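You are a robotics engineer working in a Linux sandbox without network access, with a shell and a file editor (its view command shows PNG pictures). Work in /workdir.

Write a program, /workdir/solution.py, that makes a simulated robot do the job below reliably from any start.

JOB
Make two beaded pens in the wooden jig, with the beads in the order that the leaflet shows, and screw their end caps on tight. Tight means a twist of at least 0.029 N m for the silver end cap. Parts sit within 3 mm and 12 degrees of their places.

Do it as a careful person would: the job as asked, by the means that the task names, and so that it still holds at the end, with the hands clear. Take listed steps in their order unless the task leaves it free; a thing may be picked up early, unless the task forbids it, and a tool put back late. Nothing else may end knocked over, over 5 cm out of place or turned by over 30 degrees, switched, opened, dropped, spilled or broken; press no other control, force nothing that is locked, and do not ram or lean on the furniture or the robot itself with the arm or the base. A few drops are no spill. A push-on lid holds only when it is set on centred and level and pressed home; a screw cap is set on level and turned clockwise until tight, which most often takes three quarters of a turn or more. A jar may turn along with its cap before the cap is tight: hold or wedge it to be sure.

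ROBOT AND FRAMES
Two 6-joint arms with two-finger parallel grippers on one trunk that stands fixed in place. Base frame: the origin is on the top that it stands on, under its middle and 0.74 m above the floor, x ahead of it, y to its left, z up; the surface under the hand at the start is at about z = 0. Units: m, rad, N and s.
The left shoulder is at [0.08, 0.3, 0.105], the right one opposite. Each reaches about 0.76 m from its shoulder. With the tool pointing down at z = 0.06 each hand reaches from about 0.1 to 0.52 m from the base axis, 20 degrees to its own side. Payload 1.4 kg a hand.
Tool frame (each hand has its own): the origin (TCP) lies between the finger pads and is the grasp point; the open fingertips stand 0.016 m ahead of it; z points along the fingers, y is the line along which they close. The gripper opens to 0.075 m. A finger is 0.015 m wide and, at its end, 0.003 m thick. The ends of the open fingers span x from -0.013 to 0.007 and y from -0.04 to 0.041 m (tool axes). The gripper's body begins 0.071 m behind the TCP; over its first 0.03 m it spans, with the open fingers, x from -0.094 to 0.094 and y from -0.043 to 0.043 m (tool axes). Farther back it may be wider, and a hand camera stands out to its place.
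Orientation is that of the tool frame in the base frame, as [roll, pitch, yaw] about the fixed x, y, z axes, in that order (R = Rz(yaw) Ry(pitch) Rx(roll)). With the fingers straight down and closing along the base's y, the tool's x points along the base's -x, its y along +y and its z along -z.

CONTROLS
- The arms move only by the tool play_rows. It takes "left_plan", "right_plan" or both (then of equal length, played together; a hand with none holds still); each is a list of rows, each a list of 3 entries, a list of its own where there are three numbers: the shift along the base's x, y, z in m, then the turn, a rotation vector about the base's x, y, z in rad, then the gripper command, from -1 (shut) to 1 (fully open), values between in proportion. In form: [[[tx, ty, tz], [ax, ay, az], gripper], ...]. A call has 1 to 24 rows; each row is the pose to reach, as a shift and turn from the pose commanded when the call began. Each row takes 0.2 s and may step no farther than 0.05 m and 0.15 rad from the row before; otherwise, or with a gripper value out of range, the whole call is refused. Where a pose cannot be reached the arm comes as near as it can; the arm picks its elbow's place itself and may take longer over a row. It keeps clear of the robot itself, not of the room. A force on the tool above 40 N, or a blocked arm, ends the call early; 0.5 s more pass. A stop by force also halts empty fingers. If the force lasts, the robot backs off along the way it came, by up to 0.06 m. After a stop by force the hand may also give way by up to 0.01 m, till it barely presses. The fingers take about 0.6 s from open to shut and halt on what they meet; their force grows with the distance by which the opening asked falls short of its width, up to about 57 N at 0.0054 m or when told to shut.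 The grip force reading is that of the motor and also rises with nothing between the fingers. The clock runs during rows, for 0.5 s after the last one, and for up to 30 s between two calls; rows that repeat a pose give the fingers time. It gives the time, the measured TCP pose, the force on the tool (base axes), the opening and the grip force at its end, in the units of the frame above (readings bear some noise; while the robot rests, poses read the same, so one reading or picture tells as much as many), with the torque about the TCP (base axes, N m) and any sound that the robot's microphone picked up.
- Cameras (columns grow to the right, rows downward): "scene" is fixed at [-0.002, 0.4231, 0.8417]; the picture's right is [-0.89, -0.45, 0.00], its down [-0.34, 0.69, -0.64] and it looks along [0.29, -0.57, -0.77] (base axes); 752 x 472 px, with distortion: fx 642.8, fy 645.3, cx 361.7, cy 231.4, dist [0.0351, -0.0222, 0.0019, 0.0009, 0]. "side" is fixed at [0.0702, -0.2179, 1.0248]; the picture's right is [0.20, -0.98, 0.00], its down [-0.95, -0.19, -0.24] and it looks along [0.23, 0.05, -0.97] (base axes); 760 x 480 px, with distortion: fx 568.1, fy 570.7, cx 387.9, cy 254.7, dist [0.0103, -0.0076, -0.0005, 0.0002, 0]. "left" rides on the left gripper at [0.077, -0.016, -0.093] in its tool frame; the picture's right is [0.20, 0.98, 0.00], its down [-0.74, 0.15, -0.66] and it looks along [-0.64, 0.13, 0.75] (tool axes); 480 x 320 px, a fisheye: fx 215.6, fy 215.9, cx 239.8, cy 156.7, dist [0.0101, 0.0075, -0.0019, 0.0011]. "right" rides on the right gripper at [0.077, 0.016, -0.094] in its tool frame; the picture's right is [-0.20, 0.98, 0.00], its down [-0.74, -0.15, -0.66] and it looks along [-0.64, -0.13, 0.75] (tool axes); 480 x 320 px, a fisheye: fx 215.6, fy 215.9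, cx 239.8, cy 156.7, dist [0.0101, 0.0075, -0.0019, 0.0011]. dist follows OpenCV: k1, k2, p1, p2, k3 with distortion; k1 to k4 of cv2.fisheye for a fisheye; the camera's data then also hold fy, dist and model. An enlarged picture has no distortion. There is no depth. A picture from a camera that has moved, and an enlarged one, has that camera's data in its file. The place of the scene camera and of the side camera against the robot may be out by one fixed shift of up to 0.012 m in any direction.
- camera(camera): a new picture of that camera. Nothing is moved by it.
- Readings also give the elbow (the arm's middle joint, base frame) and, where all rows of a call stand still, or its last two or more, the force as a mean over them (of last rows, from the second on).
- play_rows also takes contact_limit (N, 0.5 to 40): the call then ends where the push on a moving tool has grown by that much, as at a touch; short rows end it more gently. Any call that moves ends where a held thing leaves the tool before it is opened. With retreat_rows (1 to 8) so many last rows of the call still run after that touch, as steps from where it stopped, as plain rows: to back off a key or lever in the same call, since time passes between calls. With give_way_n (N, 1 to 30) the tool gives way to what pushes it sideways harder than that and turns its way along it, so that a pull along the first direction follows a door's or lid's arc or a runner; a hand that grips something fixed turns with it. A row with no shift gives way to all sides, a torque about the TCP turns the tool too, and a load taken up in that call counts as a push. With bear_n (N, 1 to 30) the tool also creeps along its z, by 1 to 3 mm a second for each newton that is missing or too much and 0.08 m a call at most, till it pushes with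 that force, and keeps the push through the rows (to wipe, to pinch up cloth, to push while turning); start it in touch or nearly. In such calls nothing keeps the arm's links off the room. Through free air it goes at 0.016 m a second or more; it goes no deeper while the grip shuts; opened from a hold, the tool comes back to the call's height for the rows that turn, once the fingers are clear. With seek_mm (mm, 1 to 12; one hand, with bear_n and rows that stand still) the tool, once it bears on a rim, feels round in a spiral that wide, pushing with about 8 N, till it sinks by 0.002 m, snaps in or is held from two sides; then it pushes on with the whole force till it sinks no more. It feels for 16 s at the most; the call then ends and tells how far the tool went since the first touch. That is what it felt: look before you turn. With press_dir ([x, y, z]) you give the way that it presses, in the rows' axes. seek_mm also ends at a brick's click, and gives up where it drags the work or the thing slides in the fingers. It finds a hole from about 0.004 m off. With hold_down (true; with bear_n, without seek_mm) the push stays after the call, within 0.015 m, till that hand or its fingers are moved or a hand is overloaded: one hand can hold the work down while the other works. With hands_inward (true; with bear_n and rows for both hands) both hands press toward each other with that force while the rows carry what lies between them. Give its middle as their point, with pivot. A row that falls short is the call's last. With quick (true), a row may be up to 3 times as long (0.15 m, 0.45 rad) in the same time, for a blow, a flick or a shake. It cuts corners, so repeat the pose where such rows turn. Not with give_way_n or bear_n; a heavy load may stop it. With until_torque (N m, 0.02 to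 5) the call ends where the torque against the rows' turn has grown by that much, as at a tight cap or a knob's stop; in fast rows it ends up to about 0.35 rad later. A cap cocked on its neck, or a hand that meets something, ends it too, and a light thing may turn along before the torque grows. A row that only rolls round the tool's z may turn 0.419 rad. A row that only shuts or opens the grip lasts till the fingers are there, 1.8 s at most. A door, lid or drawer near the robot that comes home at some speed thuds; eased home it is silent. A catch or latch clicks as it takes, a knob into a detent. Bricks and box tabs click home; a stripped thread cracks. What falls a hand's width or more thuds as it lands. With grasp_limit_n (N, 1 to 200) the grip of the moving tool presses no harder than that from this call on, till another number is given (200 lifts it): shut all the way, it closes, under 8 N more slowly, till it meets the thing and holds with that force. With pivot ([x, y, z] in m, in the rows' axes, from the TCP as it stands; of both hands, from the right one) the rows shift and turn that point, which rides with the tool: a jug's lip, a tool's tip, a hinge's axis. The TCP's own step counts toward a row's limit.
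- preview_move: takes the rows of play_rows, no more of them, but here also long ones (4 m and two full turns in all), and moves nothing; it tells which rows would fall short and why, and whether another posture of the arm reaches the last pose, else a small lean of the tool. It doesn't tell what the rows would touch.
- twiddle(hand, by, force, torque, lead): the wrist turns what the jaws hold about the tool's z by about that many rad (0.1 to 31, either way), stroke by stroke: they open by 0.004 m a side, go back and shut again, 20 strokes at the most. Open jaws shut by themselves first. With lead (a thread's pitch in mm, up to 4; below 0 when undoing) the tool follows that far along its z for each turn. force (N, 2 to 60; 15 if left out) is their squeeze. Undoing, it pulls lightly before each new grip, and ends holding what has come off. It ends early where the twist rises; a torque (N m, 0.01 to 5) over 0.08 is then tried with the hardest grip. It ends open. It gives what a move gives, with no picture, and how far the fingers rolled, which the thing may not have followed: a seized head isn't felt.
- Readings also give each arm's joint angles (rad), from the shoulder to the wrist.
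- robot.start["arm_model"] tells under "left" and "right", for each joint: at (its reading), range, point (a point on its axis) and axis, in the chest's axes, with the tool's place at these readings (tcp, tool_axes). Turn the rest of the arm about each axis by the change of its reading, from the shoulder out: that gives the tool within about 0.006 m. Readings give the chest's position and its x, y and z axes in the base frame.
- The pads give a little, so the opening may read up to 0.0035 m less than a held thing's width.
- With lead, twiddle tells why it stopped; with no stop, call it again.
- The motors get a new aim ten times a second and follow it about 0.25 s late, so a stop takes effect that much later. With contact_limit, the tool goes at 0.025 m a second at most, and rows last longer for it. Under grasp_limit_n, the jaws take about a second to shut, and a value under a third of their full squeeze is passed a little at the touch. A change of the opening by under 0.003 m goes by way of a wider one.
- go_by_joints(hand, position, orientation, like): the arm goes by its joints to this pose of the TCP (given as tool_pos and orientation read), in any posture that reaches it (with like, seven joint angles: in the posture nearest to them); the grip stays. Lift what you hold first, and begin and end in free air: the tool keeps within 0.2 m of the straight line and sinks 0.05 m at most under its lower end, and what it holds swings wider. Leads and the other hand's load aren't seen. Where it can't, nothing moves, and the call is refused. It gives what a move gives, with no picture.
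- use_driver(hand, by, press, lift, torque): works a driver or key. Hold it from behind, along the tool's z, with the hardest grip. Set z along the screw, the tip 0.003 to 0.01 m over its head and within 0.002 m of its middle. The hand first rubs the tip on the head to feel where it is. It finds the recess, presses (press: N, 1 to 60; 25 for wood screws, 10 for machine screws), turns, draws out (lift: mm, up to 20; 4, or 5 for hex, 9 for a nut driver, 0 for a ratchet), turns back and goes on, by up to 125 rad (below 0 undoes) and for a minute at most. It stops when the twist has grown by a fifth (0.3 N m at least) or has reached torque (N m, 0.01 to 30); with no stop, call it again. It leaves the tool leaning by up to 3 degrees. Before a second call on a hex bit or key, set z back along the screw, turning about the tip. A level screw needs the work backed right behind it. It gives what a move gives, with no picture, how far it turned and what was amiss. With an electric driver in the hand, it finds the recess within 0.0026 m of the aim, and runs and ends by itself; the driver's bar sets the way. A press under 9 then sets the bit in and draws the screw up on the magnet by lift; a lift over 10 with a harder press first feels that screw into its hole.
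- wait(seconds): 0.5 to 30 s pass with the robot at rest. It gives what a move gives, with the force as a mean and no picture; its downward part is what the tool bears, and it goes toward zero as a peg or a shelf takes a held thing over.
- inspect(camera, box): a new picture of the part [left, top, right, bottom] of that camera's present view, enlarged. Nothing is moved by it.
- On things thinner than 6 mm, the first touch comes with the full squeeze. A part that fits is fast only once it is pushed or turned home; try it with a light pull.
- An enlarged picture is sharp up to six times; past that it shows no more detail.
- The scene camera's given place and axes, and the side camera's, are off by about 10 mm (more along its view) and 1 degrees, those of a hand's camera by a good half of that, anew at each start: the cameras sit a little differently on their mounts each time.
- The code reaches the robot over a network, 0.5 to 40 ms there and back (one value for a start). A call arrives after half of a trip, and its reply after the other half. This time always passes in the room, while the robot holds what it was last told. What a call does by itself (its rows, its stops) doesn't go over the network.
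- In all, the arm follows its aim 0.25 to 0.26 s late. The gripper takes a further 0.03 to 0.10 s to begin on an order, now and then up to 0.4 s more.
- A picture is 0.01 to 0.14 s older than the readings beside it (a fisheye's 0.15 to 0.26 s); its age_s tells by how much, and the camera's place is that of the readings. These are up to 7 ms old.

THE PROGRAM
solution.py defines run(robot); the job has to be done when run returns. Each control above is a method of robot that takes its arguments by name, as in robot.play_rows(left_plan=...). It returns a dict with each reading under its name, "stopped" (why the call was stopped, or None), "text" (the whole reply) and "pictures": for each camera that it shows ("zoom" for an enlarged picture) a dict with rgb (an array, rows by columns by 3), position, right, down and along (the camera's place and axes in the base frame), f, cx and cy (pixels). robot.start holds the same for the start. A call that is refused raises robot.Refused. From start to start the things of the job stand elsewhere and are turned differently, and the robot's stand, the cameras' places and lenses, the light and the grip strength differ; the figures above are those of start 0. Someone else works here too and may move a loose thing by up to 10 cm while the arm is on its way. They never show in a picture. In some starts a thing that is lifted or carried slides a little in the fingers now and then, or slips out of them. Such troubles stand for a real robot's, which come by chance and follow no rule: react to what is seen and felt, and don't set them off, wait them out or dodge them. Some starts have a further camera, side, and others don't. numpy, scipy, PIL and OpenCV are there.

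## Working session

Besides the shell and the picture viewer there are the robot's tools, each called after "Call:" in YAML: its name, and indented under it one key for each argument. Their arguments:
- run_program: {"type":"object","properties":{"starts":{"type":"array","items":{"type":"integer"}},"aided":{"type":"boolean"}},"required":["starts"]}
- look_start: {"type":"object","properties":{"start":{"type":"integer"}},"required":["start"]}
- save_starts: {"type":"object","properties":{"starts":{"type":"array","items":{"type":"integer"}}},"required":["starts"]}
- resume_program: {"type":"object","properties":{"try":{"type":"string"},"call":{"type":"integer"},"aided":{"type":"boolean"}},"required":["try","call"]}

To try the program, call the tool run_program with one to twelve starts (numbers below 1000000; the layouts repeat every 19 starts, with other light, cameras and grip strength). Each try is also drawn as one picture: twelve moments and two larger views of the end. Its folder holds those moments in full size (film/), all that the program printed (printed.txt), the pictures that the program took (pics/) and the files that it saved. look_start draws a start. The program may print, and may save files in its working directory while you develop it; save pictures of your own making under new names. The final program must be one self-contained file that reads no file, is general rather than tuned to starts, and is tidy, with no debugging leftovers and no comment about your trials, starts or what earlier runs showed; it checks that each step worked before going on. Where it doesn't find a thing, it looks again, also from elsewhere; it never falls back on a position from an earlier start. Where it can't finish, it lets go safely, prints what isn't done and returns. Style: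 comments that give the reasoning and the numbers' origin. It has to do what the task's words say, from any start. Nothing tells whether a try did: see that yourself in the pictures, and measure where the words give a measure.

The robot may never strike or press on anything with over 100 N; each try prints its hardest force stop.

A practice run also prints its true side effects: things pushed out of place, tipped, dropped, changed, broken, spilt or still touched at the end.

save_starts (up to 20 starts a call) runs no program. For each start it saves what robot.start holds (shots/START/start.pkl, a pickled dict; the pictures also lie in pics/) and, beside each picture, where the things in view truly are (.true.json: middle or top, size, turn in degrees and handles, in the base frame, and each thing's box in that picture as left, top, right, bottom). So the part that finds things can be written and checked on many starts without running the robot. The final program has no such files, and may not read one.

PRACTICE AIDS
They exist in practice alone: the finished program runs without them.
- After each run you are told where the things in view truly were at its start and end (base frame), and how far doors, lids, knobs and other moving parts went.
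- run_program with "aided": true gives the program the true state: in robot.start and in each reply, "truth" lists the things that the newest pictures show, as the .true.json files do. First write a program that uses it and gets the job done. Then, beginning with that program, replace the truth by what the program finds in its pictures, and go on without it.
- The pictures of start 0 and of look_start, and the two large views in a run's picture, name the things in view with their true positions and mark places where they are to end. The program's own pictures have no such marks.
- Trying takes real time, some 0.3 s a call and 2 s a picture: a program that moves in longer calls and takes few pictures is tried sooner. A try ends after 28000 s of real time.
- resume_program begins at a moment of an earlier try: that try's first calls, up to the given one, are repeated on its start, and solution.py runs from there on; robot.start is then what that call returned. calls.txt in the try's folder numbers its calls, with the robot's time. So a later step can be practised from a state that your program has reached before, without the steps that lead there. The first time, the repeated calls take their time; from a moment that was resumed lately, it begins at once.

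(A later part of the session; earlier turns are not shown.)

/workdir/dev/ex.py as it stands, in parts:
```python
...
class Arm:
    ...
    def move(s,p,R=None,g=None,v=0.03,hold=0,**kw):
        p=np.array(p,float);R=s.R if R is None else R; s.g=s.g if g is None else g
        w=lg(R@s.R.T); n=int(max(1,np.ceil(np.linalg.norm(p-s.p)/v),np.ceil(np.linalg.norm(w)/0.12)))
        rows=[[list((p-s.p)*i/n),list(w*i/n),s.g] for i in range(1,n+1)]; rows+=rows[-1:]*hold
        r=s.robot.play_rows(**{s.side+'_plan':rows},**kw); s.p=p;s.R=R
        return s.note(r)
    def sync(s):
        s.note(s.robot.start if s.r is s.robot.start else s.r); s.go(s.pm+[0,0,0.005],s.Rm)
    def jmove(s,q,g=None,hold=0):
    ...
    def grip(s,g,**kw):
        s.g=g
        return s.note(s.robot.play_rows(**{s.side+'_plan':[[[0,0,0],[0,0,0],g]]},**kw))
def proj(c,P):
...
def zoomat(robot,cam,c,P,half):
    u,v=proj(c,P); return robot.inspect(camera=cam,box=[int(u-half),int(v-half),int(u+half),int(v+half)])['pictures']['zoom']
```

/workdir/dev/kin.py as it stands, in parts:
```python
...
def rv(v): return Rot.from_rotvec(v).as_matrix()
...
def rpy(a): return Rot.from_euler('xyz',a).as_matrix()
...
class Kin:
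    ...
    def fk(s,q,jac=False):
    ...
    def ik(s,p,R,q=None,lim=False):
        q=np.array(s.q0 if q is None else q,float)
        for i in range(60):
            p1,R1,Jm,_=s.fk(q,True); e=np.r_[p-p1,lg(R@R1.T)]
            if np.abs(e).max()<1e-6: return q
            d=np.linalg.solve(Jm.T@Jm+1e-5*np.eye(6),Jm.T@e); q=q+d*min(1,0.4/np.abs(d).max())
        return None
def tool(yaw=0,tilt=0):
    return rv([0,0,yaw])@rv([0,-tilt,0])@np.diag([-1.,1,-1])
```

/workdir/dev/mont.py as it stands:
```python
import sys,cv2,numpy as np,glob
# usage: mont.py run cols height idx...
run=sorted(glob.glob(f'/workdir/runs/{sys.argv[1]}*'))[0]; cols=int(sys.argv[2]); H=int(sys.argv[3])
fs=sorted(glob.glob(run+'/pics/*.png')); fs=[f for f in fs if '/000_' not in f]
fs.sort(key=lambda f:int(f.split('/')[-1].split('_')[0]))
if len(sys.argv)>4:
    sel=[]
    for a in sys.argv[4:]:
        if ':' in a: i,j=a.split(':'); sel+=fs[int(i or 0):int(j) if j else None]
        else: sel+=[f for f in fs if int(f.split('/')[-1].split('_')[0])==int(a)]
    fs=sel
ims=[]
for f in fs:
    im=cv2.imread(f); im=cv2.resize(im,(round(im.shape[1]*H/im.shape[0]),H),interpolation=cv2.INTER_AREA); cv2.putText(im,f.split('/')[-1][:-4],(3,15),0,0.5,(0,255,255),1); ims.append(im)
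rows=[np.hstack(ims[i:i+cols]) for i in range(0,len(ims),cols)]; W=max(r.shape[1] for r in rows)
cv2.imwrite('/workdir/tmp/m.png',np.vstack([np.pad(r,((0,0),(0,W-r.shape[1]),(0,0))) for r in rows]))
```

Call:
run_program:
  starts: [0,19]

```text
start 0: the program ran to its end; ended at 132 s after 175 calls; force stops 0; side effects: none; picture: runs/007_start0/film.png
truly, at the start (base frame, m): pen blank middle [0.417, 0.09, 0.082], turned -85.0 degrees; purple round bead middle [0.346, 0.235, 0.008], turned 160.0 degrees; black daisy bead middle [0.25, -0.042, 0.009], turned -87.0 degrees; yellow drum bead middle [0.248, -0.083, 0.007], turned 98.0 degrees; pink round bead middle [0.093, 0.008, 0.007], turned 30.0 degrees; pen blank middle [0.421, 0.018, 0.082], turned -85.0 degrees; purple round bead middle [0.211, -0.092, 0.008], turned 100.0 degrees; black daisy bead middle [0.376, -0.259, 0.009], turned -11.0 degrees; yellow drum bead middle [0.272, -0.29, 0.017], turned 130.0 degrees; pink round bead middle [0.331, -0.459, 0.007], turned 139.0 degrees; silver end cap middle [0.322, 0.072, 0.017], turned -45.0 degrees; silver end cap middle [0.425, -0.064, 0.007], turned 18.0 degrees; bearing cover middle [0.365, 0.3, 0.005], turned -87.0 degrees; bearing cover middle [0.365, 0.36, 0.005], turned -93.0 degrees; catch tray middle [0.48, 0.325, 0.009], turned -90.0 degrees; crank handle middle [0.237, 0.321, 0.009], turned -90.0 degrees
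truly, at the end (base frame, m): pen blank middle [0.417, 0.09, 0.082], turned -85.0 degrees; purple round bead middle [0.346, 0.235, 0.008], turned 160.0 degrees; black daisy bead middle [0.25, -0.042, 0.009], turned -87.0 degrees; yellow drum bead middle [0.248, -0.083, 0.007], turned 98.0 degrees; pink round bead middle [0.093, 0.008, 0.007], turned 30.0 degrees; pen blank middle [0.421, 0.018, 0.082], turned -85.0 degrees; purple round bead middle [0.211, -0.092, 0.008], turned 100.0 degrees; black daisy bead middle [0.376, -0.259, 0.009], turned -11.0 degrees; yellow drum bead middle [0.272, -0.29, 0.017], turned 130.0 degrees; pink round bead middle [0.331, -0.459, 0.007], turned 139.0 degrees; silver end cap middle [0.322, 0.072, 0.017], turned -45.0 degrees; silver end cap middle [0.425, -0.064, 0.007], turned 18.0 degrees; crank handle middle [0.237, 0.321, 0.009], turned -90.0 degrees; bearing cover middle [0.365, 0.3, 0.005], turned -87.0 degrees; bearing cover middle [0.365, 0.36, 0.005], turned -93.0 degrees; bead board middle [0.216, -0.304, 0.008], turned -112.0 degrees
[0.2576 0.3002 0.3314] [ 0.005 -0.906  1.901  0.911  1.578  0.003]
[ 0.2596 -0.2991  0.3363] [-0.003 -0.888  1.878  0.915  1.562  0.   ]

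start 19: the program ran to its end; ended at 131 s after 175 calls; force stops 0; side effects: none; picture: runs/007_start19/film.png
truly, at the start (base frame, m): pen blank middle [0.417, 0.09, 0.082], turned -85.0 degrees; purple round bead middle [0.346, 0.235, 0.008], turned 160.0 degrees; black daisy bead middle [0.25, -0.042, 0.009], turned -87.0 degrees; yellow drum bead middle [0.248, -0.083, 0.007], turned 98.0 degrees; pink round bead middle [0.093, 0.008, 0.007], turned 30.0 degrees; pen blank middle [0.421, 0.018, 0.082], turned -85.0 degrees; purple round bead middle [0.211, -0.092, 0.008], turned 100.0 degrees; black daisy bead middle [0.376, -0.259, 0.009], turned -11.0 degrees; yellow drum bead middle [0.272, -0.29, 0.017], turned 130.0 degrees; pink round bead middle [0.331, -0.459, 0.007], turned 139.0 degrees; silver end cap middle [0.322, 0.072, 0.017], turned -45.0 degrees; silver end cap middle [0.425, -0.064, 0.007], turned 18.0 degrees; bearing cover middle [0.365, 0.3, 0.005], turned -87.0 degrees; bearing cover middle [0.365, 0.36, 0.005], turned -93.0 degrees; catch tray middle [0.48, 0.325, 0.009], turned -90.0 degrees; crank handle middle [0.237, 0.321, 0.009], turned -90.0 degrees
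truly, at the end (base frame, m): pen blank middle [0.417, 0.09, 0.082], turned -85.0 degrees; purple round bead middle [0.346, 0.235, 0.008], turned 160.0 degrees; black daisy bead middle [0.25, -0.042, 0.009], turned -87.0 degrees; yellow drum bead middle [0.248, -0.083, 0.007], turned 98.0 degrees; pink round bead middle [0.093, 0.008, 0.007], turned 30.0 degrees; pen blank middle [0.421, 0.018, 0.082], turned -85.0 degrees; purple round bead middle [0.211, -0.092, 0.008], turned 100.0 degrees; black daisy bead middle [0.376, -0.259, 0.009], turned -11.0 degrees; yellow drum bead middle [0.272, -0.29, 0.017], turned 130.0 degrees; pink round bead middle [0.331, -0.459, 0.007], turned 139.0 degrees; silver end cap middle [0.322, 0.072, 0.017], turned -45.0 degrees; silver end cap middle [0.425, -0.064, 0.007], turned 18.0 degrees; crank handle middle [0.237, 0.321, 0.009], turned -90.0 degrees; bearing cover middle [0.365, 0.3, 0.005], turned -87.0 degrees; bearing cover middle [0.365, 0.36, 0.005], turned -93.0 degrees; bead board middle [0.216, -0.304, 0.008], turned -112.0 degrees
[0.2589 0.3009 0.3333] [ 0.    -0.899  1.892  0.909  1.576  0.002]
[ 0.2594 -0.2996  0.3334] [-0.009 -0.897  1.894  0.906  1.557 -0.005]
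```

```bash
cd /workdir; ls runs; python3 dev/mont.py 007 5 200 0:20
```

```text
002_start0
003_start0
004_start0
005_start0
006_start0
006_start19
007_start0
007_start19
```

```bash
cd /workdir; cat > dev/ortho.py <<'E'
import sys,pickle; sys.path.insert(0,'/workdir/dev')
from ex import *
X0,Y0,RES=0.0,-0.5,0.0005
xs=X0+RES*np.arange(1400); ys=Y0+RES*np.arange(2000)
G=np.stack(list(np.meshgrid(xs,ys,indexing='ij'))+[np.zeros((len(xs),len(ys)))],-1)
def ortho(c,img,G=G):
    uv=proj(c,G).astype(np.float32); h,w=img.shape[:2]
    ok=((G-c['position'])@c['along']>0.01)&(uv[...,0]>1)&(uv[...,0]<w-2)&(uv[...,1]>1)&(uv[...,1]<h-2)
    return cv2.remap(img,uv[...,0],uv[...,1],cv2.INTER_LINEAR),ok
def hp(im,s1=0.8,s2=5):
    g=np.log(im.astype(np.float32).mean(2)+5); return cv2.GaussianBlur(g,(0,0),s1)-cv2.GaussianBlur(g,(0,0),s2)
if __name__=='__main__':
    s,log=pickle.load(open('runs/007_start0/log.pkl','rb'))
    M=np.zeros(G.shape,np.uint8)
    for c,p,r in log[1:10]:
        o,ok=ortho(p,p['rgb']); M[ok]=o[ok]
    cv2.imwrite('tmp/a.png',cv2.resize(M[::-1,::-1,::-1],None,fx=.45,fy=.45,interpolation=cv2.INTER_AREA))
    outs=[]
    for im in [M]+[ortho(log[i][1],log[i][1]['rgb'])[0] for i in (12,13)]:
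        outs.append(np.clip(hp(im)*2500+128,0,255).astype(np.uint8)[300:800,1100:1600])
    cv2.imwrite('tmp/b.png',np.hstack(outs)); print(log[12][1]['position'],log[13][1]['f'])
E
python3 dev/ortho.py
```

```text
[0.0995 0.2326 0.2304] 519.0
```

View /workdir/tmp/a.png

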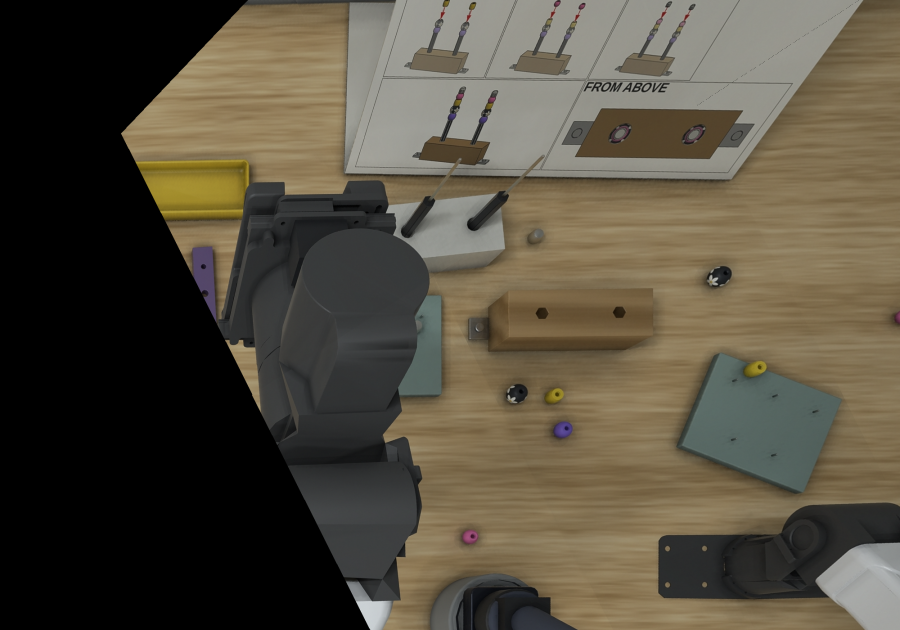

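View /workdir/tmp/b.png

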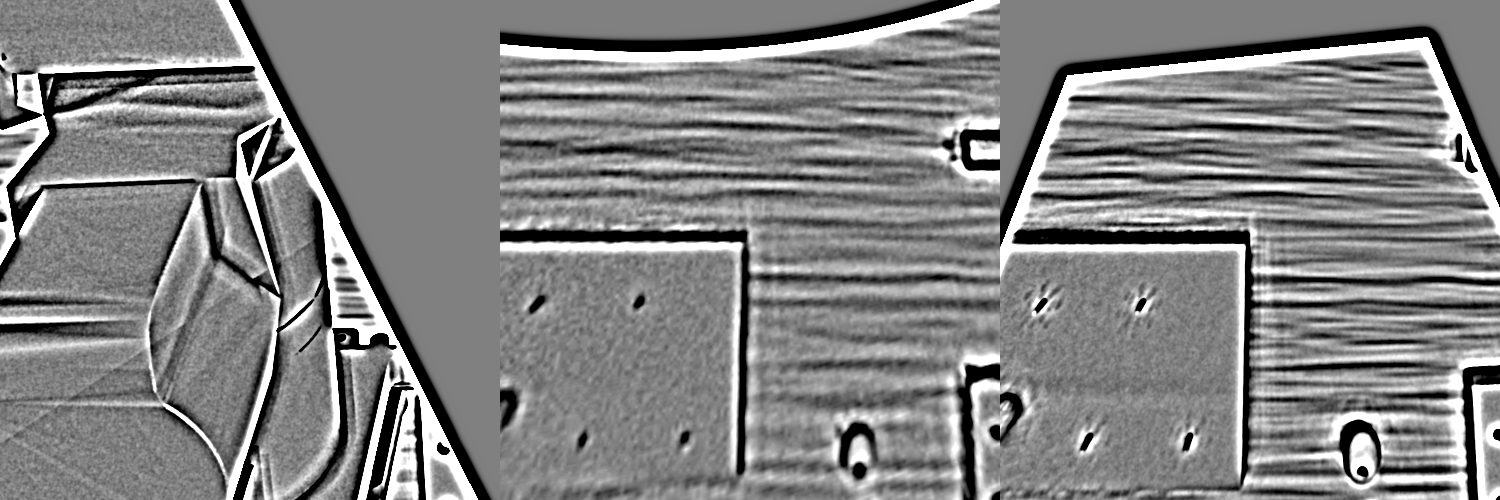

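```bash
cd /workdir; cat > dev/an1.py <<'E'
import sys,pickle,json; sys.path.insert(0,'/workdir/dev')
from ex import *
from scipy.optimize import least_squares
np.set_printoptions(precision=1,suppress=True,linewidth=170)
T=[t for t in json.load(open('shots/0/pics/000_side.true.json'))['things'] if 'bead' in t['name']]
L0=np.array([t['centre'] for t in T]); 
for i,t in enumerate(T): L0[i,2]=np.mean(t['foot_top_z'])
def masks(rgb):
    h,s,v=[x.astype(float) for x in cv2.split(cv2.cvtColor(rgb,cv2.COLOR_RGB2HSV))]
    return {'pur':(h>115)&(h<145)&(s>70),'pin':((h>150)|(h<2))&(s>70),'yel':(h>20)&(h<35)&(s>165)&(v>50),'bla':(s<60)|(v<45)}
def obs(p):
    M=masks(p['rgb']); out=[]
    for i,t in enumerate(T):
        if t['name'][:3]=='bla': continue
        u=proj(p,L0[i]); d=np.linalg.norm(L0[i]-p['position']); r=t['size'][0]/2/d*p['f']
        m=M[t['name'][:3]].astype(np.uint8); cs,_=cv2.findContours(m,0,1)
        best=None
        for c in cs:
            c=cv2.convexHull(c); a=cv2.moments(c)
            if not 0.45<(a['m00']+cv2.arcLength(c,1)/2)/(np.pi*r*r)<2.5 or a['m00']<6: continue
            x=np.array([a['m10'],a['m01']])/a['m00']
            if c.min()<2 or c[:,0,0].max()>477 or c[:,0,1].max()>p['rgb'].shape[0]-3: continue
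            if np.linalg.norm(x-u)<p['f']*0.13 and (best is None or np.linalg.norm(x-u)<np.linalg.norm(best-u)): best=x
        if best is not None: out.append((i,best))
    return out
def moved(p,R,t):
    c=dict(p); c['position']=t
    c['right'],c['down'],c['along']=R.T
    return c
def camR(p): return Rot.from_matrix(np.c_[p['right'],p['down'],p['along']]).as_matrix()
for run in ('007_start0','007_start19'):
  s,log=pickle.load(open(f'runs/{run}/log.pkl','rb'))
  for side in('left','right'):
    k=Kin(s,side); D=[]
    for c,p,r in log:
        if c==side and p.get('model')=='fisheye':
            q=np.array(r[side+'_joint angles'])[J]; pf,Rf,Jm,P=k.fk(q,True); D.append((p,obs(p),q,np.array(r[side+'_tool_pos']),rpy(r[side+'_orientation']),Jm,P,r['qc']))
    def model(x,d):
        p,o,q,pt,Rt,Jm,P,qc=d
        # gravity torque proxies
        cg=pt+Rt@[-0.04,0,-0.12]; g=np.array([0,0,-1.])
        tau=np.array([Jm[3:,j]@np.cross(cg-P[j],g) for j in range(6)])
        dq=x[:6]+x[6:12]*tau+x[18:24]*np.sign(qc-q)
        tw=Jm@dq; Rn=rv(tw[3:]); 
        pc=pt+tw[:3]+Rn@(p['position']-pt)+Rt@x[12:15]; Rc=Rn@rv(Rt@x[15:18])@camR(p)
        return moved(p,Rc,pc),tw
    for name,sg in (('mount only',[1e-6]*12+[.01]*3+[.1]*3+[1e-6]*6),('offs',[.05]*6+[1e-6]*6+[.006]*3+[.02]*3+[1e-6]*6),('offs+flex',[.05]*6+[.3]*6+[.006]*3+[.02]*3+[1e-6]*6),('+lash',[.05]*6+[.3]*6+[.006]*3+[.02]*3+[.02]*6)):
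        def res(x):
            L=L0+x[24:].reshape(-1,3)
            return np.concatenate([(proj(model(x,d)[0],L[[i for i,_ in d[1]]])-np.array([u for _,u in d[1]])).ravel() for d in D if d[1]]+[x[:24]/sg*.5,x[24:]/0.0004*.5])
        so=least_squares(res,np.zeros(24+L0.size),loss='soft_l1',x_scale=np.r_[sg,np.ones(L0.size)*4e-4]); e=so.fun[:-len(so.x)]
        print(run,side,name,len(e)//2,'med|e| px %.2f 90%% %.2f'%(np.median(abs(e)),np.percentile(abs(e),90)),'off',so.x[:6]*1000,'flex',so.x[6:12]*1000,'mnt',so.x[12:18]*1000,'lash',so.x[18:24]*1000)
    print(np.array([model(so.x,d)[1]*1000 for d in D[:4]]))
E
python3 dev/an1.py
```

```text
007_start0 left mount only 88 med|e| px 1.36 90% 3.47 off [-0.  0.  0.  0.  0. -0.] flex [-0.  0.  0.  0.  0. -0.] mnt [  0.6   2.6 -15.3  10.9  45.9  -5.3] lash [-0. -0.  0. -0. -0. -0.]
007_start0 left offs 88 med|e| px 0.43 90% 1.27 off [-21.6  43.8  -8.3  37.6 -11.   10. ] flex [-0. -0.  0.  0.  0.  0.] mnt [  5.3   1.6 -12.3  10.1   0.4   6.5] lash [-0. -0.  0. -0. -0. -0.]
007_start0 left offs+flex 88 med|e| px 0.42 90% 1.16 off [-19.5  32.2 -23.9  48.8  -9.4   4.5] flex [  0.   14.   18.4 112.9 392.9 112.6] mnt [ 5.8  1.1 -5.8 11.2 -0.6 -0.4] lash [-0. -0.  0. -0. -0. -0.]
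007_start0 left +lash 88 med|e| px 0.30 90% 0.96 off [-19.7  22.5 -21.6  45.7 -11.    2.6] flex [ 0.  33.4 33.8 81.8 27.  69.8] mnt [ 4.7  0.1 -6.3  6.9  0.5 -2.5] lash [-2.7 -1.3 -0.5  0.3 -1.9 -1.7]
[[ -7.3   2.9  -1.8 -12.3  62.4  22. ]
 [ -6.3   4.6  -2.1  13.3  61.1  20. ]
 [  0.4   9.7  -7.6  49.4  47.1  26. ]
 [ -3.    5.8  -5.5  37.7  56.3  13.7]]
007_start0 right mount only 78 med|e| px 1.16 90% 2.78 off [-0. -0. -0. -0.  0.  0.] flex [ 0. -0. -0. -0. -0. -0.] mnt [-8.3 -1.9 15.7 29.   4.8 12.3] lash [ 0. -0.  0. -0. -0. -0.]
007_start0 right offs 78 med|e| px 0.38 90% 1.05 off [ 16.5   2.9  10.6 -35.7  31.4  26. ] flex [-0.  0. -0. -0.  0. -0.] mnt [-4.4 -3.8  7.4 11.1  3.2  6.8] lash [ 0.  0. -0. -0. -0. -0.]
007_start0 right offs+flex 78 med|e| px 0.34 90% 0.93 off [ 16.2 -34.2  32.8 -38.3  31.6  31.2] flex [  -0.    78.5  -49.4  109.9  650.7 -110. ] mnt [-4.8 -4.3  9.5 11.2  6.1  2.7] lash [ 0.  0. -0. -0. -0. -0.]
007_start0 right +lash 78 med|e| px 0.32 90% 0.94 off [ 15.3 -28.5  32.6 -36.7  30.1  32.6] flex [  -0.    70.8  -59.9  113.   463.7 -116.5] mnt [-4.5 -4.4  9.2 11.6  5.3  1.4] lash [ 0.1  0.4 -0.  -0.5 -1.2 -1.4]
[[  2.9   4.2  -2.7   5.1 -36.8 -24. ]
 [  2.2   0.7   1.4  -2.7 -29.4 -28.5]
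 [  1.6   3.7  -2.   10.3 -36.9 -17.4]
 [  0.3   4.   -0.6  13.7 -26.  -24.5]]
007_start19 left mount only 102 med|e| px 1.59 90% 3.86 off [-0.  0.  0.  0.  0.  0.] flex [ 0.  0.  0.  0.  0. -0.] mnt [  7.7   0.6 -15.1  -3.3  36.6  -5. ] lash [-0. -0.  0. -0.  0. -0.]
007_start19 left offs 102 med|e| px 0.43 90% 1.16 off [-22.4  39.4  -4.1  38.4 -14.5  17.4] flex [ 0. -0.  0.  0.  0.  0.] mnt [  9.4  -0.3 -12.3  -9.   -1.8  11.1] lash [-0. -0.  0. -0. -0. -0.]
007_start19 left offs+flex 102 med|e| px 0.42 90% 1.13 off [-20.7  44.6 -35.1  53.6 -13.3   7.5] flex [ -0.  -11.6  48.5  36.8 328.6  36.6] mnt [10.3 -0.9 -7.  -6.6 -4.3  0.1] lash [-0. -0. -0. -0. -0. -0.]
007_start19 left +lash 102 med|e| px 0.28 90% 0.89 off [-20.3  32.2 -22.6  48.7 -12.9   9. ] flex [  0.   10.5  37.2  20.1 231.6  51.1] mnt [ 8.9 -0.9 -8.  -7.5 -2.1  1.2] lash [-1.7 -1.5 -0.8 -0.6 -0.7 -2.2]
[[ -7.7   2.4  -2.4 -13.4  68.9  27.5]
 [ -6.2   3.7  -3.4  12.2  73.7  28.3]
 [ -0.3   9.9  -8.1  51.5  50.1  32.3]
 [ -2.9   5.7  -6.5  39.6  62.3  20.7]]
007_start19 right mount only 77 med|e| px 1.03 90% 2.91 off [-0. -0. -0. -0.  0.  0.] flex [ 0. -0. -0. -0. -0. -0.] mnt [-10.3   4.3  -0.8  11.9   8.3  18.2] lash [-0. -0.  0. -0. -0.  0.]
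007_start19 right offs 77 med|e| px 0.36 90% 1.10 off [ 17.9   1.7   7.3 -30.4  29.6  35.4] flex [-0.  0. -0. -0.  0.  0.] mnt [-5.8  1.4 -8.  -4.4  6.3  2.3] lash [-0.  0. -0. -0. -0.  0.]
007_start19 right offs+flex 77 med|e| px 0.30 90% 0.88 off [ 17.8 -35.9  33.3 -34.5  30.2  40.1] flex [ -0.   78.3 -57.1 105.8 721.1 -49.7] mnt [-6.3  0.7 -6.2 -5.   9.5 -1.2] lash [-0. -0. -0. -0. -0. -0.]
007_start19 right +lash 77 med|e| px 0.29 90% 0.80 off [ 18.8 -37.5  45.1 -31.8  27.9  34.3] flex [  -0.    85.4 -112.9  163.1  530.5  -49.2] mnt [-6.9  2.2 -5.5 -1.8 10.9  6.5] lash [-2.  -2.7 -1.4 -1.4 -1.3  0. ]
[[  1.6   3.6  -0.3   8.9 -37.5 -22.6]
 [  0.3   2.2   3.   -1.3 -27.3 -22.4]
 [  0.3   3.1  -0.1  14.5 -37.  -19.1]
 [ -1.3   2.8   1.8  17.4 -24.7 -22.9]]
```

```bash
cd /workdir
cat >> dev/ex.py <<'E'
CAL={'left':dict(off=[-19.7,22.5,-21.6,45.7,-11.,2.6],flex=[0,33.4,33.8,81.8,27,69.8],mnt=[4.7,0.1,-6.3,6.9,0.5,-2.5]),
     'right':dict(off=[15.3,-28.5,32.6,-36.7,30.1,32.6],flex=[0,70.8,-59.9,113,463.7,-116.5],mnt=[-4.5,-4.4,9.2,11.6,5.3,1.4])}
def camR(p): return Rot.from_matrix(np.c_[p['right'],p['down'],p['along']]).as_matrix()
class CArm(Arm):
    def dq(s,q):
        c=CAL[s.side]; p,R,Jm,P=s.k.fk(q,True); cg=p+R@[-0.04,0,-0.12]
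        tau=np.array([Jm[3:,j]@np.cross(cg-P[j],[0,0,-1.]) for j in range(6)])
        return (np.array(c['off'])+np.array(c['flex'])*tau)/1000
    def qread(s): return s.k.ik(s.pm,s.Rm,s.qm)
    def true(s):
        q=s.qread(); return s.k.fk(q+s.dq(q))
    def qfor(s,p,R):
        q=s.k.ik(np.array(p,float),R,s.qm); return q-s.dq(q)
    def to(s,p,R,g=None,it=3,tol=0.0008,line=False,**kw):
        q=s.qfor(p,R)
        if (q<s.k.rng[:,0]).any() or (q>s.k.rng[:,1]).any(): print('LIMIT',q)
        if line: s.move(*s.k.fk(q),g=g,**kw)
        else: s.jmove(q,g=g)
        for i in range(it):
            e=np.array(p)-s.true()[0]
            if np.linalg.norm(e)<tol: break
            s.move(s.p+0.8*e)
        print(s.side,'at',(s.true()[0]*1000).round(1),'err',((s.true()[0]-p)*1000).round(1),s.r[s.side+'_contact_force'],s.r[s.side+'_gripper_width'])
    def cam(s,pic):
        m=np.array(CAL[s.side]['mnt'])/1000; p,R=s.true(); c=dict(pic)
        c['position']=p+R@(s.Rm.T@(pic['position']-s.pm)+m[:3]); c['right'],c['down'],c['along']=(R@rv(m[3:])@s.Rm.T@camR(pic)).T
        return c
    def look(s,P,half=40,log=None):
        c=dict(s.robot.start['pictures'][s.side]); st=s.robot.start
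        R0=rpy(st[s.side+'_orientation']);p0=np.array(st[s.side+'_tool_pos'])
        Rc=s.Rm@R0.T@camR(c); c['position']=s.pm+s.Rm@R0.T@(c['position']-p0); c['right'],c['down'],c['along']=Rc.T
        z=s.cam(zoomat(s.robot,s.side,s.cam(c),P,half)); z['tool']=s.true(); z['side']=s.side
        LOG.append(z); return z
LOG=[]
def T(robot,name,near=None):
    ts=[t for t in robot.camera(camera='side')['truth'] if t['name'].startswith(name)]
    if near is not None: ts.sort(key=lambda t:np.linalg.norm(np.array(t['centre'])-near))
    return ts
E
cat > solution.py <<'E'
import sys,pickle; sys.path.insert(0,'/workdir/dev')
from ex import *
def run(robot):
    L=CArm(robot,'left');R=CArm(robot,'right')
    L.sync();R.sync()
    L.to([0.22,0.08,0.16],tool(-1.2,0.87),g=1,it=0)
    S=np.array([0.26,-0.06,0.15])
    R.to(S,tool(0.4,0),g=-1,it=1)
    L.look(S+[0,0,0.03],70); L.look(S,40)
    for P,a in (([0.211,-0.092,0.0075],0.5),([0.248,-0.083,0.007],0.0),([0.376,-0.259,0.009],0.1)):
        P=np.array(P); Rt=tool(a,0.0)
        R.to(P+[0,0,0.06],Rt,g=-0.1); R.look(P)
        R.to(P+[0,0,0.012],Rt,line=True,v=0.015); R.look(P)
        R.grip(-1,grasp_limit_n=15); print(R.r['right_gripper_width'],R.r['right_finger_force']); R.look(P)
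        R.to(P+[0,0,0.08],Rt,line=True,it=0)
        R.to(S,tool(1.9,0),it=0); R.look(R.true()[0]+[0,0,-0.01]); L.look(S+[0,0,-0.01],40)
        R.to(P+[0,0,0.08],Rt,it=0); R.to(P+[0,0,0.0125],Rt,line=True,v=0.015); R.grip(-0.1); R.to(P+[0,0,0.08],Rt,line=True,it=0)
    R.to([0.25,-0.25,0.15],tool(0,0.3),it=0)
    L.to([0.37,0.14,0.14],tool(-0.8,0.8),g=1,it=0)
    L.look([0.417,0.09,0.15]);L.look([0.417,0.09,0.09]);L.look([0.417,0.09,0.09],120)
    pickle.dump((robot.start,LOG),open('log.pkl','wb'))
E
```

```text
(no output)
```

Call:
run_program:
  starts: [0]
  aided: true

```text
start 0: the program crashed; ended at 70 s after 73 calls; force stops 0; side effects: none; picture: runs/008_start0/film.png
truly, at the start (base frame, m): pen blank middle [0.417, 0.09, 0.082], turned -85.0 degrees; purple round bead middle [0.346, 0.235, 0.008], turned 160.0 degrees; black daisy bead middle [0.25, -0.042, 0.009], turned -87.0 degrees; yellow drum bead middle [0.248, -0.083, 0.007], turned 98.0 degrees; pink round bead middle [0.093, 0.008, 0.007], turned 30.0 degrees; pen blank middle [0.421, 0.018, 0.082], turned -85.0 degrees; purple round bead middle [0.211, -0.092, 0.008], turned 100.0 degrees; black daisy bead middle [0.376, -0.259, 0.009], turned -11.0 degrees; yellow drum bead middle [0.272, -0.29, 0.017], turned 130.0 degrees; pink round bead middle [0.331, -0.459, 0.007], turned 139.0 degrees; silver end cap middle [0.322, 0.072, 0.017], turned -45.0 degrees; silver end cap middle [0.425, -0.064, 0.007], turned 18.0 degrees; bearing cover middle [0.365, 0.3, 0.005], turned -87.0 degrees; bearing cover middle [0.365, 0.36, 0.005], turned -93.0 degrees; catch tray middle [0.48, 0.325, 0.009], turned -90.0 degrees; crank handle middle [0.237, 0.321, 0.009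], turned -90.0 degrees
truly, at the end (base frame, m): pen blank middle [0.417, 0.09, 0.082], turned -85.0 degrees; purple round bead middle [0.346, 0.235, 0.008], turned 160.0 degrees; black daisy bead middle [0.25, -0.042, 0.009], turned -87.0 degrees; yellow drum bead middle [0.248, -0.081, 0.007], turned 99.0 degrees; pink round bead middle [0.093, 0.008, 0.007], turned 30.0 degrees; pen blank middle [0.421, 0.018, 0.082], turned -85.0 degrees; purple round bead middle [0.209, -0.089, 0.008], turned 97.0 degrees; black daisy bead middle [0.376, -0.259, 0.009], turned -11.0 degrees; yellow drum bead middle [0.272, -0.29, 0.017], turned 130.0 degrees; pink round bead middle [0.331, -0.459, 0.007], turned 139.0 degrees; silver end cap middle [0.322, 0.072, 0.017], turned -45.0 degrees; silver end cap middle [0.425, -0.064, 0.007], turned 18.0 degrees; pen blank rack middle [0.418, 0.055, 0.02], turned -85.0 degrees; bead board middle [0.305, 0.11, 0.008], turned -90.0 degrees; bead board middle [0.216, -0.304, 0.008], turned -112.0 degrees; bearing cover middle [0.365, 0.3, 0.005], turned -87.0 degrees
5, 0.3, 0.5] 0.0165
right at [208.3 -93.5  82.2] err [-2.7 -1.5 -5.3] [-0.5, -0.7, -1.4] 0.0336
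right at [248.  -83.6  67.1] err [ 0.  -0.6  0.1] [-1.1, -0.4, -0.8] 0.0336
right at [248.5 -82.6  19.3] err [0.5 0.4 0.3] [-0.8, 0.4, 0.8] 0.0336
0.0144 10.7
right at [246.3 -85.8  82.4] err [-1.7 -2.8 -4.6] [0.4, -0.4, -1.9] 0.0144
right at [259.9 -60.8 150.4] err [-0.1 -0.8  0.4] [-0.1, -1.1, -1.1] 0.0144
right at [248.1 -81.2  86.9] err [ 0.1  1.8 -0.1] [0.7, 0.3, -0.3] 0.0144
right at [247.8 -83.5  19.8] err [-0.2 -0.5  0.3] [-0.4, -0.1, 0.6] 0.0144
right at [246.2 -85.3  82.1] err [-1.8 -2.3 -4.9] [-0.7, -0.5, -0.6] 0.0336
right at [ 377.2 -259.    69.7] err [ 1.2 -0.   0.7] [-0.5, 0.1, -0.5] 0.0336
right at [ 375.9 -259.    20.9] err [-0.1 -0.  -0.1] [-0.4, 0.5, 1.1] 0.0336
0.0196 15.5
right at [ 374.2 -260.1   83.7] err [-1.8 -1.1 -5.3] [-1.7, -0.7, -2.0] 0.0196
right at [260.4 -60.2 148.4] err [ 0.4 -0.2 -1.6] [1.3, -0.1, -0.5] 0.0196
right at [ 376.  -258.    91.8] err [-0.   1.   2.8] [-0.7, -0.2, 0.0] 0.0196
right at [ 375.7 -259.1   21.3] err [-0.3 -0.1 -0.2] [-0.1, 0.8, 0.3] 0.0196
right at [ 374.  -259.3   82.7] err [-2.  -0.3 -6.3] [-1.2, -0.3, -0.7] 0.0337
right at [ 252.4 -250.   151.9] err [2.4 0.  1.9] [0.7, -0.6, 0.9] 0.0337
left at [367.9 139.8 138.3] err [-2.1 -0.2 -1.7] [-1.7, -0.2, -0.5] 0.0751
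Traceback (most recent call last):
  File "solution.py", line 20, in run
    L.look([0.417,0.09,0.15]);L.look([0.417,0.09,0.09]);L.look([0.417,0.09,0.09],120)
                                                        ~~~~~~^^^^^^^^^^^^^^^^^^^^^^^
  File "/workdir/dev/ex.py", line 80, in look
    z=s.cam(zoomat(s.robot,s.side,s.cam(c),P,half)); z['tool']=s.true(); z['side']=s.side
            ~~~~~~^^^^^^^^^^^^^^^^^^^^^^^^^^^^^^^^
  File "/workdir/dev/ex.py", line 48, in zoomat
    u,v=proj(c,P); return robot.inspect(camera=cam,box=[int(u-half),int(v-half),int(u+half),int(v+half)])['pictures']['zoom']
                          ~~~~~~~~~~~~~^^^^^^^^^^^^^^^^^^^^^^^^^^^^^^^^^^^^^^^^^^^^^^^^^^^^^^^^^^^^^^^^^^
Refused: -10 is not a number from 0 to 320
```

```bash
cd /workdir; cat runs/008*/printed.txt | head -20; python3 dev/mont.py 008 5 330
```

```text
left at [222.6  79.4 161.8] err [ 2.6 -0.6  1.8] [2.8, -0.5, 2.2] 0.0751
right at [260.2 -61.6 147.8] err [ 0.2 -1.6 -2.2] [1.3, 1.4, -0.1] 0.0002
right at [209.5 -92.7  66.4] err [-1.5 -0.7 -1.1] [0.6, 0.2, -0.2] 0.0343
right at [210.4 -93.2  18. ] err [-0.6 -1.2 -1.5] [0.4, -0.5, 0.4] 0.0343
0.0165 14.8
right at [211.3 -94.6  83.5] err [ 0.3 -2.6 -4. ] [0.2, 0.0, -1.7] 0.0165
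right at [259.1 -62.1 150.4] err [-0.9 -2.1  0.4] [-1.5, -2.3, -1.2] 0.0165
right at [210.3 -90.2  87.5] err [-0.7  1.8 -0. ] [2.0, 1.9, 0.2] 0.0165
right at [210.4 -93.1  19.5] err [-0.6 -1.1 -0.5] [-0.5, 0.3, 0.5] 0.0165
right at [208.3 -93.5  82.2] err [-2.7 -1.5 -5.3] [-0.5, -0.7, -1.4] 0.0336
right at [248.  -83.6  67.1] err [ 0.  -0.6  0.1] [-1.1, -0.4, -0.8] 0.0336
right at [248.5 -82.6  19.3] err [0.5 0.4 0.3] [-0.8, 0.4, 0.8] 0.0336
0.0144 10.7
right at [246.3 -85.8  82.4] err [-1.7 -2.8 -4.6] [0.4, -0.4, -1.9] 0.0144
right at [259.9 -60.8 150.4] err [-0.1 -0.8  0.4] [-0.1, -1.1, -1.1] 0.0144
right at [248.1 -81.2  86.9] err [ 0.1  1.8 -0.1] [0.7, 0.3, -0.3] 0.0144
right at [247.8 -83.5  19.8] err [-0.2 -0.5  0.3] [-0.4, -0.1, 0.6] 0.0144
right at [246.2 -85.3  82.1] err [-1.8 -2.3 -4.9] [-0.7, -0.5, -0.6] 0.0336
right at [ 377.2 -259.    69.7] err [ 1.2 -0.   0.7] [-0.5, 0.1, -0.5] 0.0336
right at [ 375.9 -259.    20.9] err [-0.1 -0.  -0.1] [-0.4, 0.5, 1.1] 0.0336
```

View /workdir/tmp/m.png

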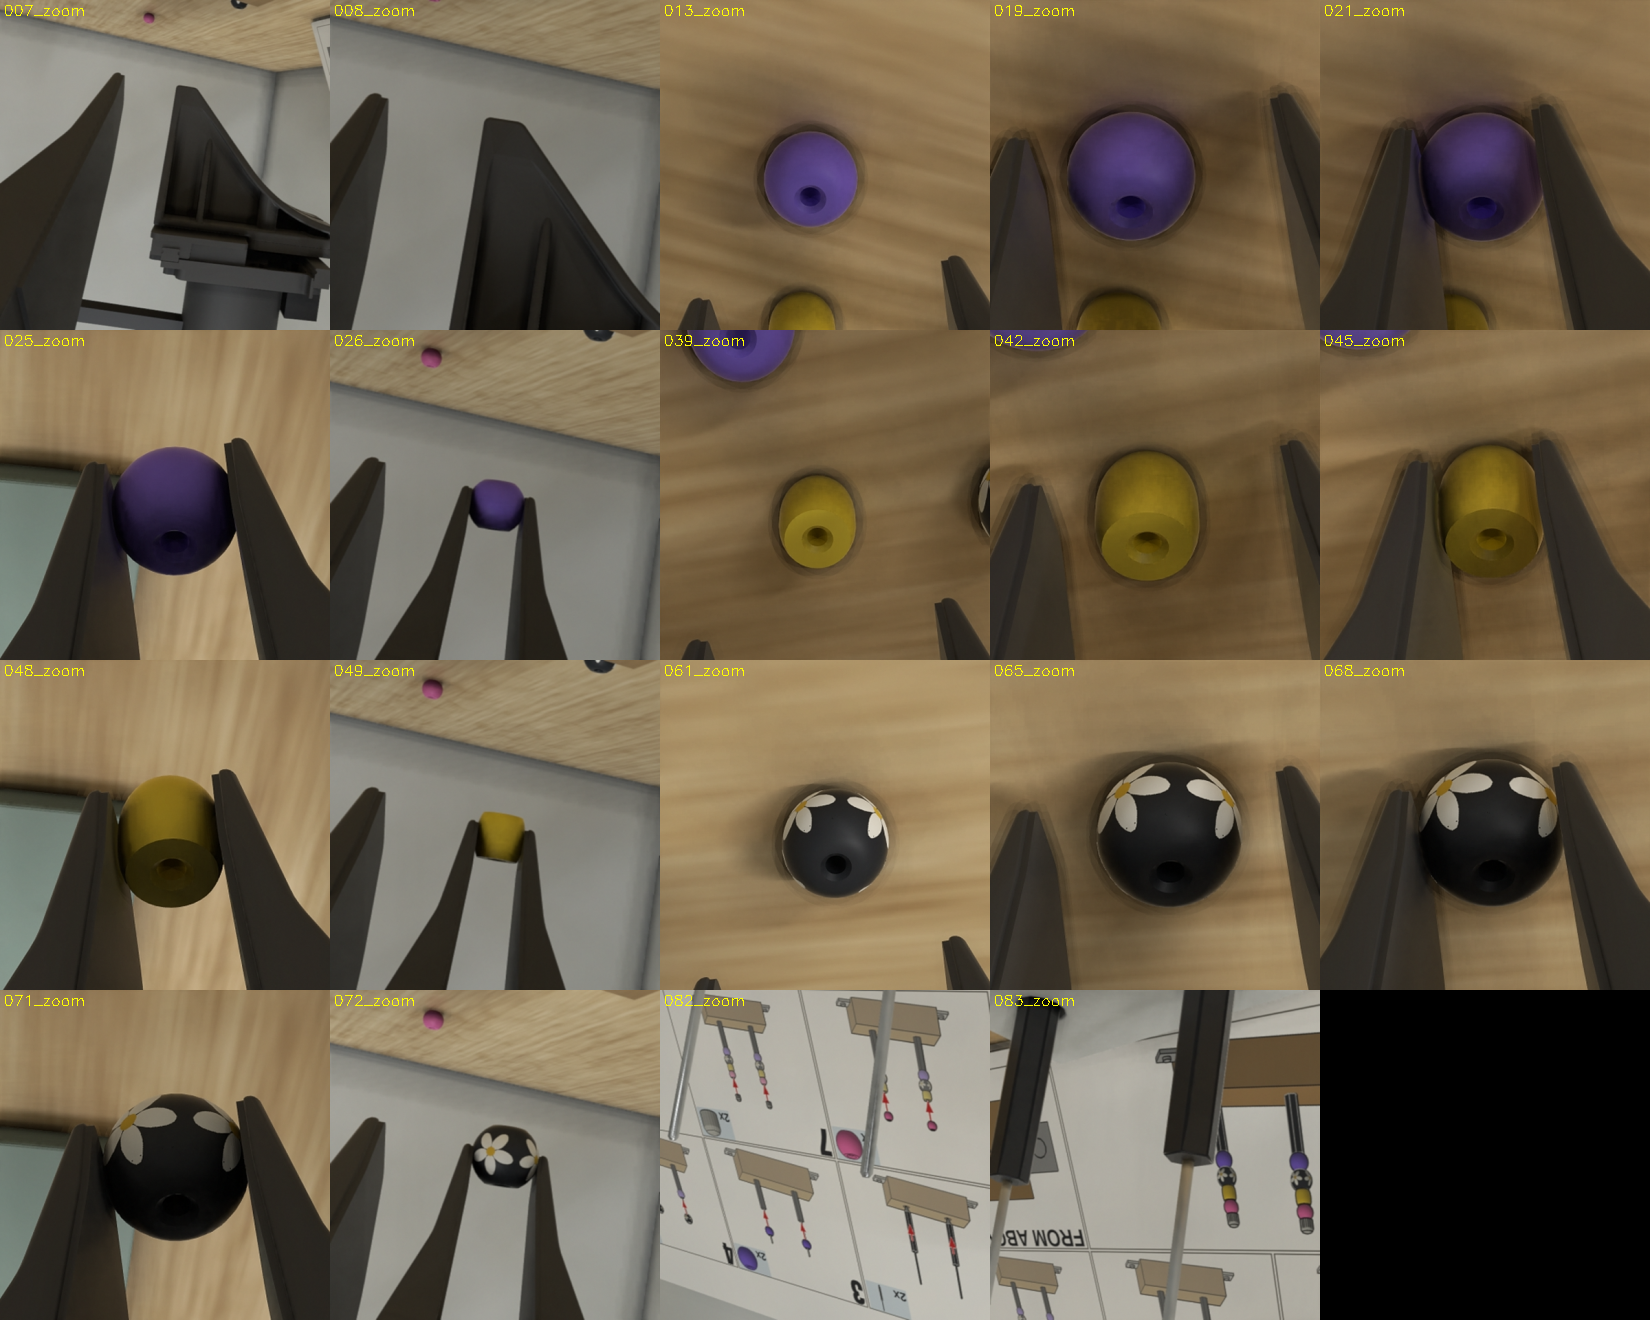

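```bash
cd /workdir; python3 - <<'E'
s=open('dev/ex.py').read()
s=s.replace("u,v=proj(c,P); return","u,v=proj(c,P); h,w=c['rgb'].shape[:2]; u=np.clip(u,half,w-half); v=np.clip(v,half,h-half); return")
open('dev/ex.py','w').write(s)
E
cat > solution.py <<'E'
import sys,pickle; sys.path.insert(0,'/workdir/dev')
from ex import *
def run(robot):
  try:
    L=CArm(robot,'left');R=CArm(robot,'right')
    L.sync();R.sync()
    L.to([0.22,0.08,0.16],tool(-1.2,0.87),g=1,it=0)
    S=np.array([0.26,-0.09,0.15])
    R.to(S,tool(0.3,0),g=-1,it=1)
    L.look(S+[0,0,0.03],70); L.look(S+[0,0,0.10],130)
    R.to(S,tool(1.9,0),g=0,it=1)
    L.look(S+[0,0,0.03],70); L.look(S+[0,0,0.10],130)
    # jig holes
    R.to([0.30,-0.10,0.09],tool(0.5,-0.2),g=1,it=0)
    R.look([0.335,-0.12,0.04]); R.look([0.335,-0.04,0.04]); R.look([0.335,-0.08,0.04],120)
    # cap
    P=np.array([0.425,-0.064,0.0065]); Rt=tool(0.2,0.15)
    R.to(P+[0,0,0.09],Rt,g=-0.2,it=0); R.look(P)
    R.to(P-Rt[:,2]*0.010,Rt,line=True,v=0.015); R.look(P)
    R.grip(-1,grasp_limit_n=15); print(R.r['right_gripper_width'],R.r['right_finger_force']); R.look(P)
    R.to(P+[0,0,0.1],Rt,line=True,it=0)
    S=np.array([0.24,-0.0,0.17])
    L.to([0.22,0.08,0.16],tool(-1.35,0.87),g=1,it=0)
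    R.to(S,tool(1.9,0.15),it=0); L.look(S+[0,0,-0.01],40); R.look(S+[0,0,-0.01])
    R.to(S,tool(1.7,1.3),it=0); L.look(S+[0,0.01,0],40)
    R.to(P+[-0.1,-0.05,0.16],Rt,it=0)
    R.to(P+[0,0,0.08],Rt,it=0); R.to(P-Rt[:,2]*0.0105,Rt,line=True,v=0.015); R.grip(-0.2); R.to(P+[0,0,0.1],Rt,line=True,it=0)
    R.to([0.25,-0.25,0.15],tool(0,0.3),it=0)
    P=np.array([0.417,0.09,0.075]); Rt=tool(np.radians(5-30),0.8)
    L.to(P-Rt[:,2]*0.07,Rt,g=-0.2,it=0); L.look(P,90)
    L.to(P-Rt[:,2]*0.005,Rt,line=True); L.look(P)
    L.grip(-1,grasp_limit_n=25); print(L.r['left_gripper_width'],L.r['left_finger_force']); L.look(P); L.look(P+[0,0,0.04],70)
    L.move(L.p+[0,0,0.07],v=0.01)
    S=np.array([0.31,0.0,0.17]); L.to(S,tool(np.radians(-30),0.8))
    R.to([0.285,-0.07,0.15],tool(1.2,0.87),g=1,it=0)
    for dz in (-0.06,-0.02,0.02,0.07): R.look(S+[0,0,dz])
    R.look(S,130)
    print(T(robot,'pen blank'))
  finally:
    pickle.dump((robot.start,LOG),open('log.pkl','wb'))
E
```

```text
(no output)
```

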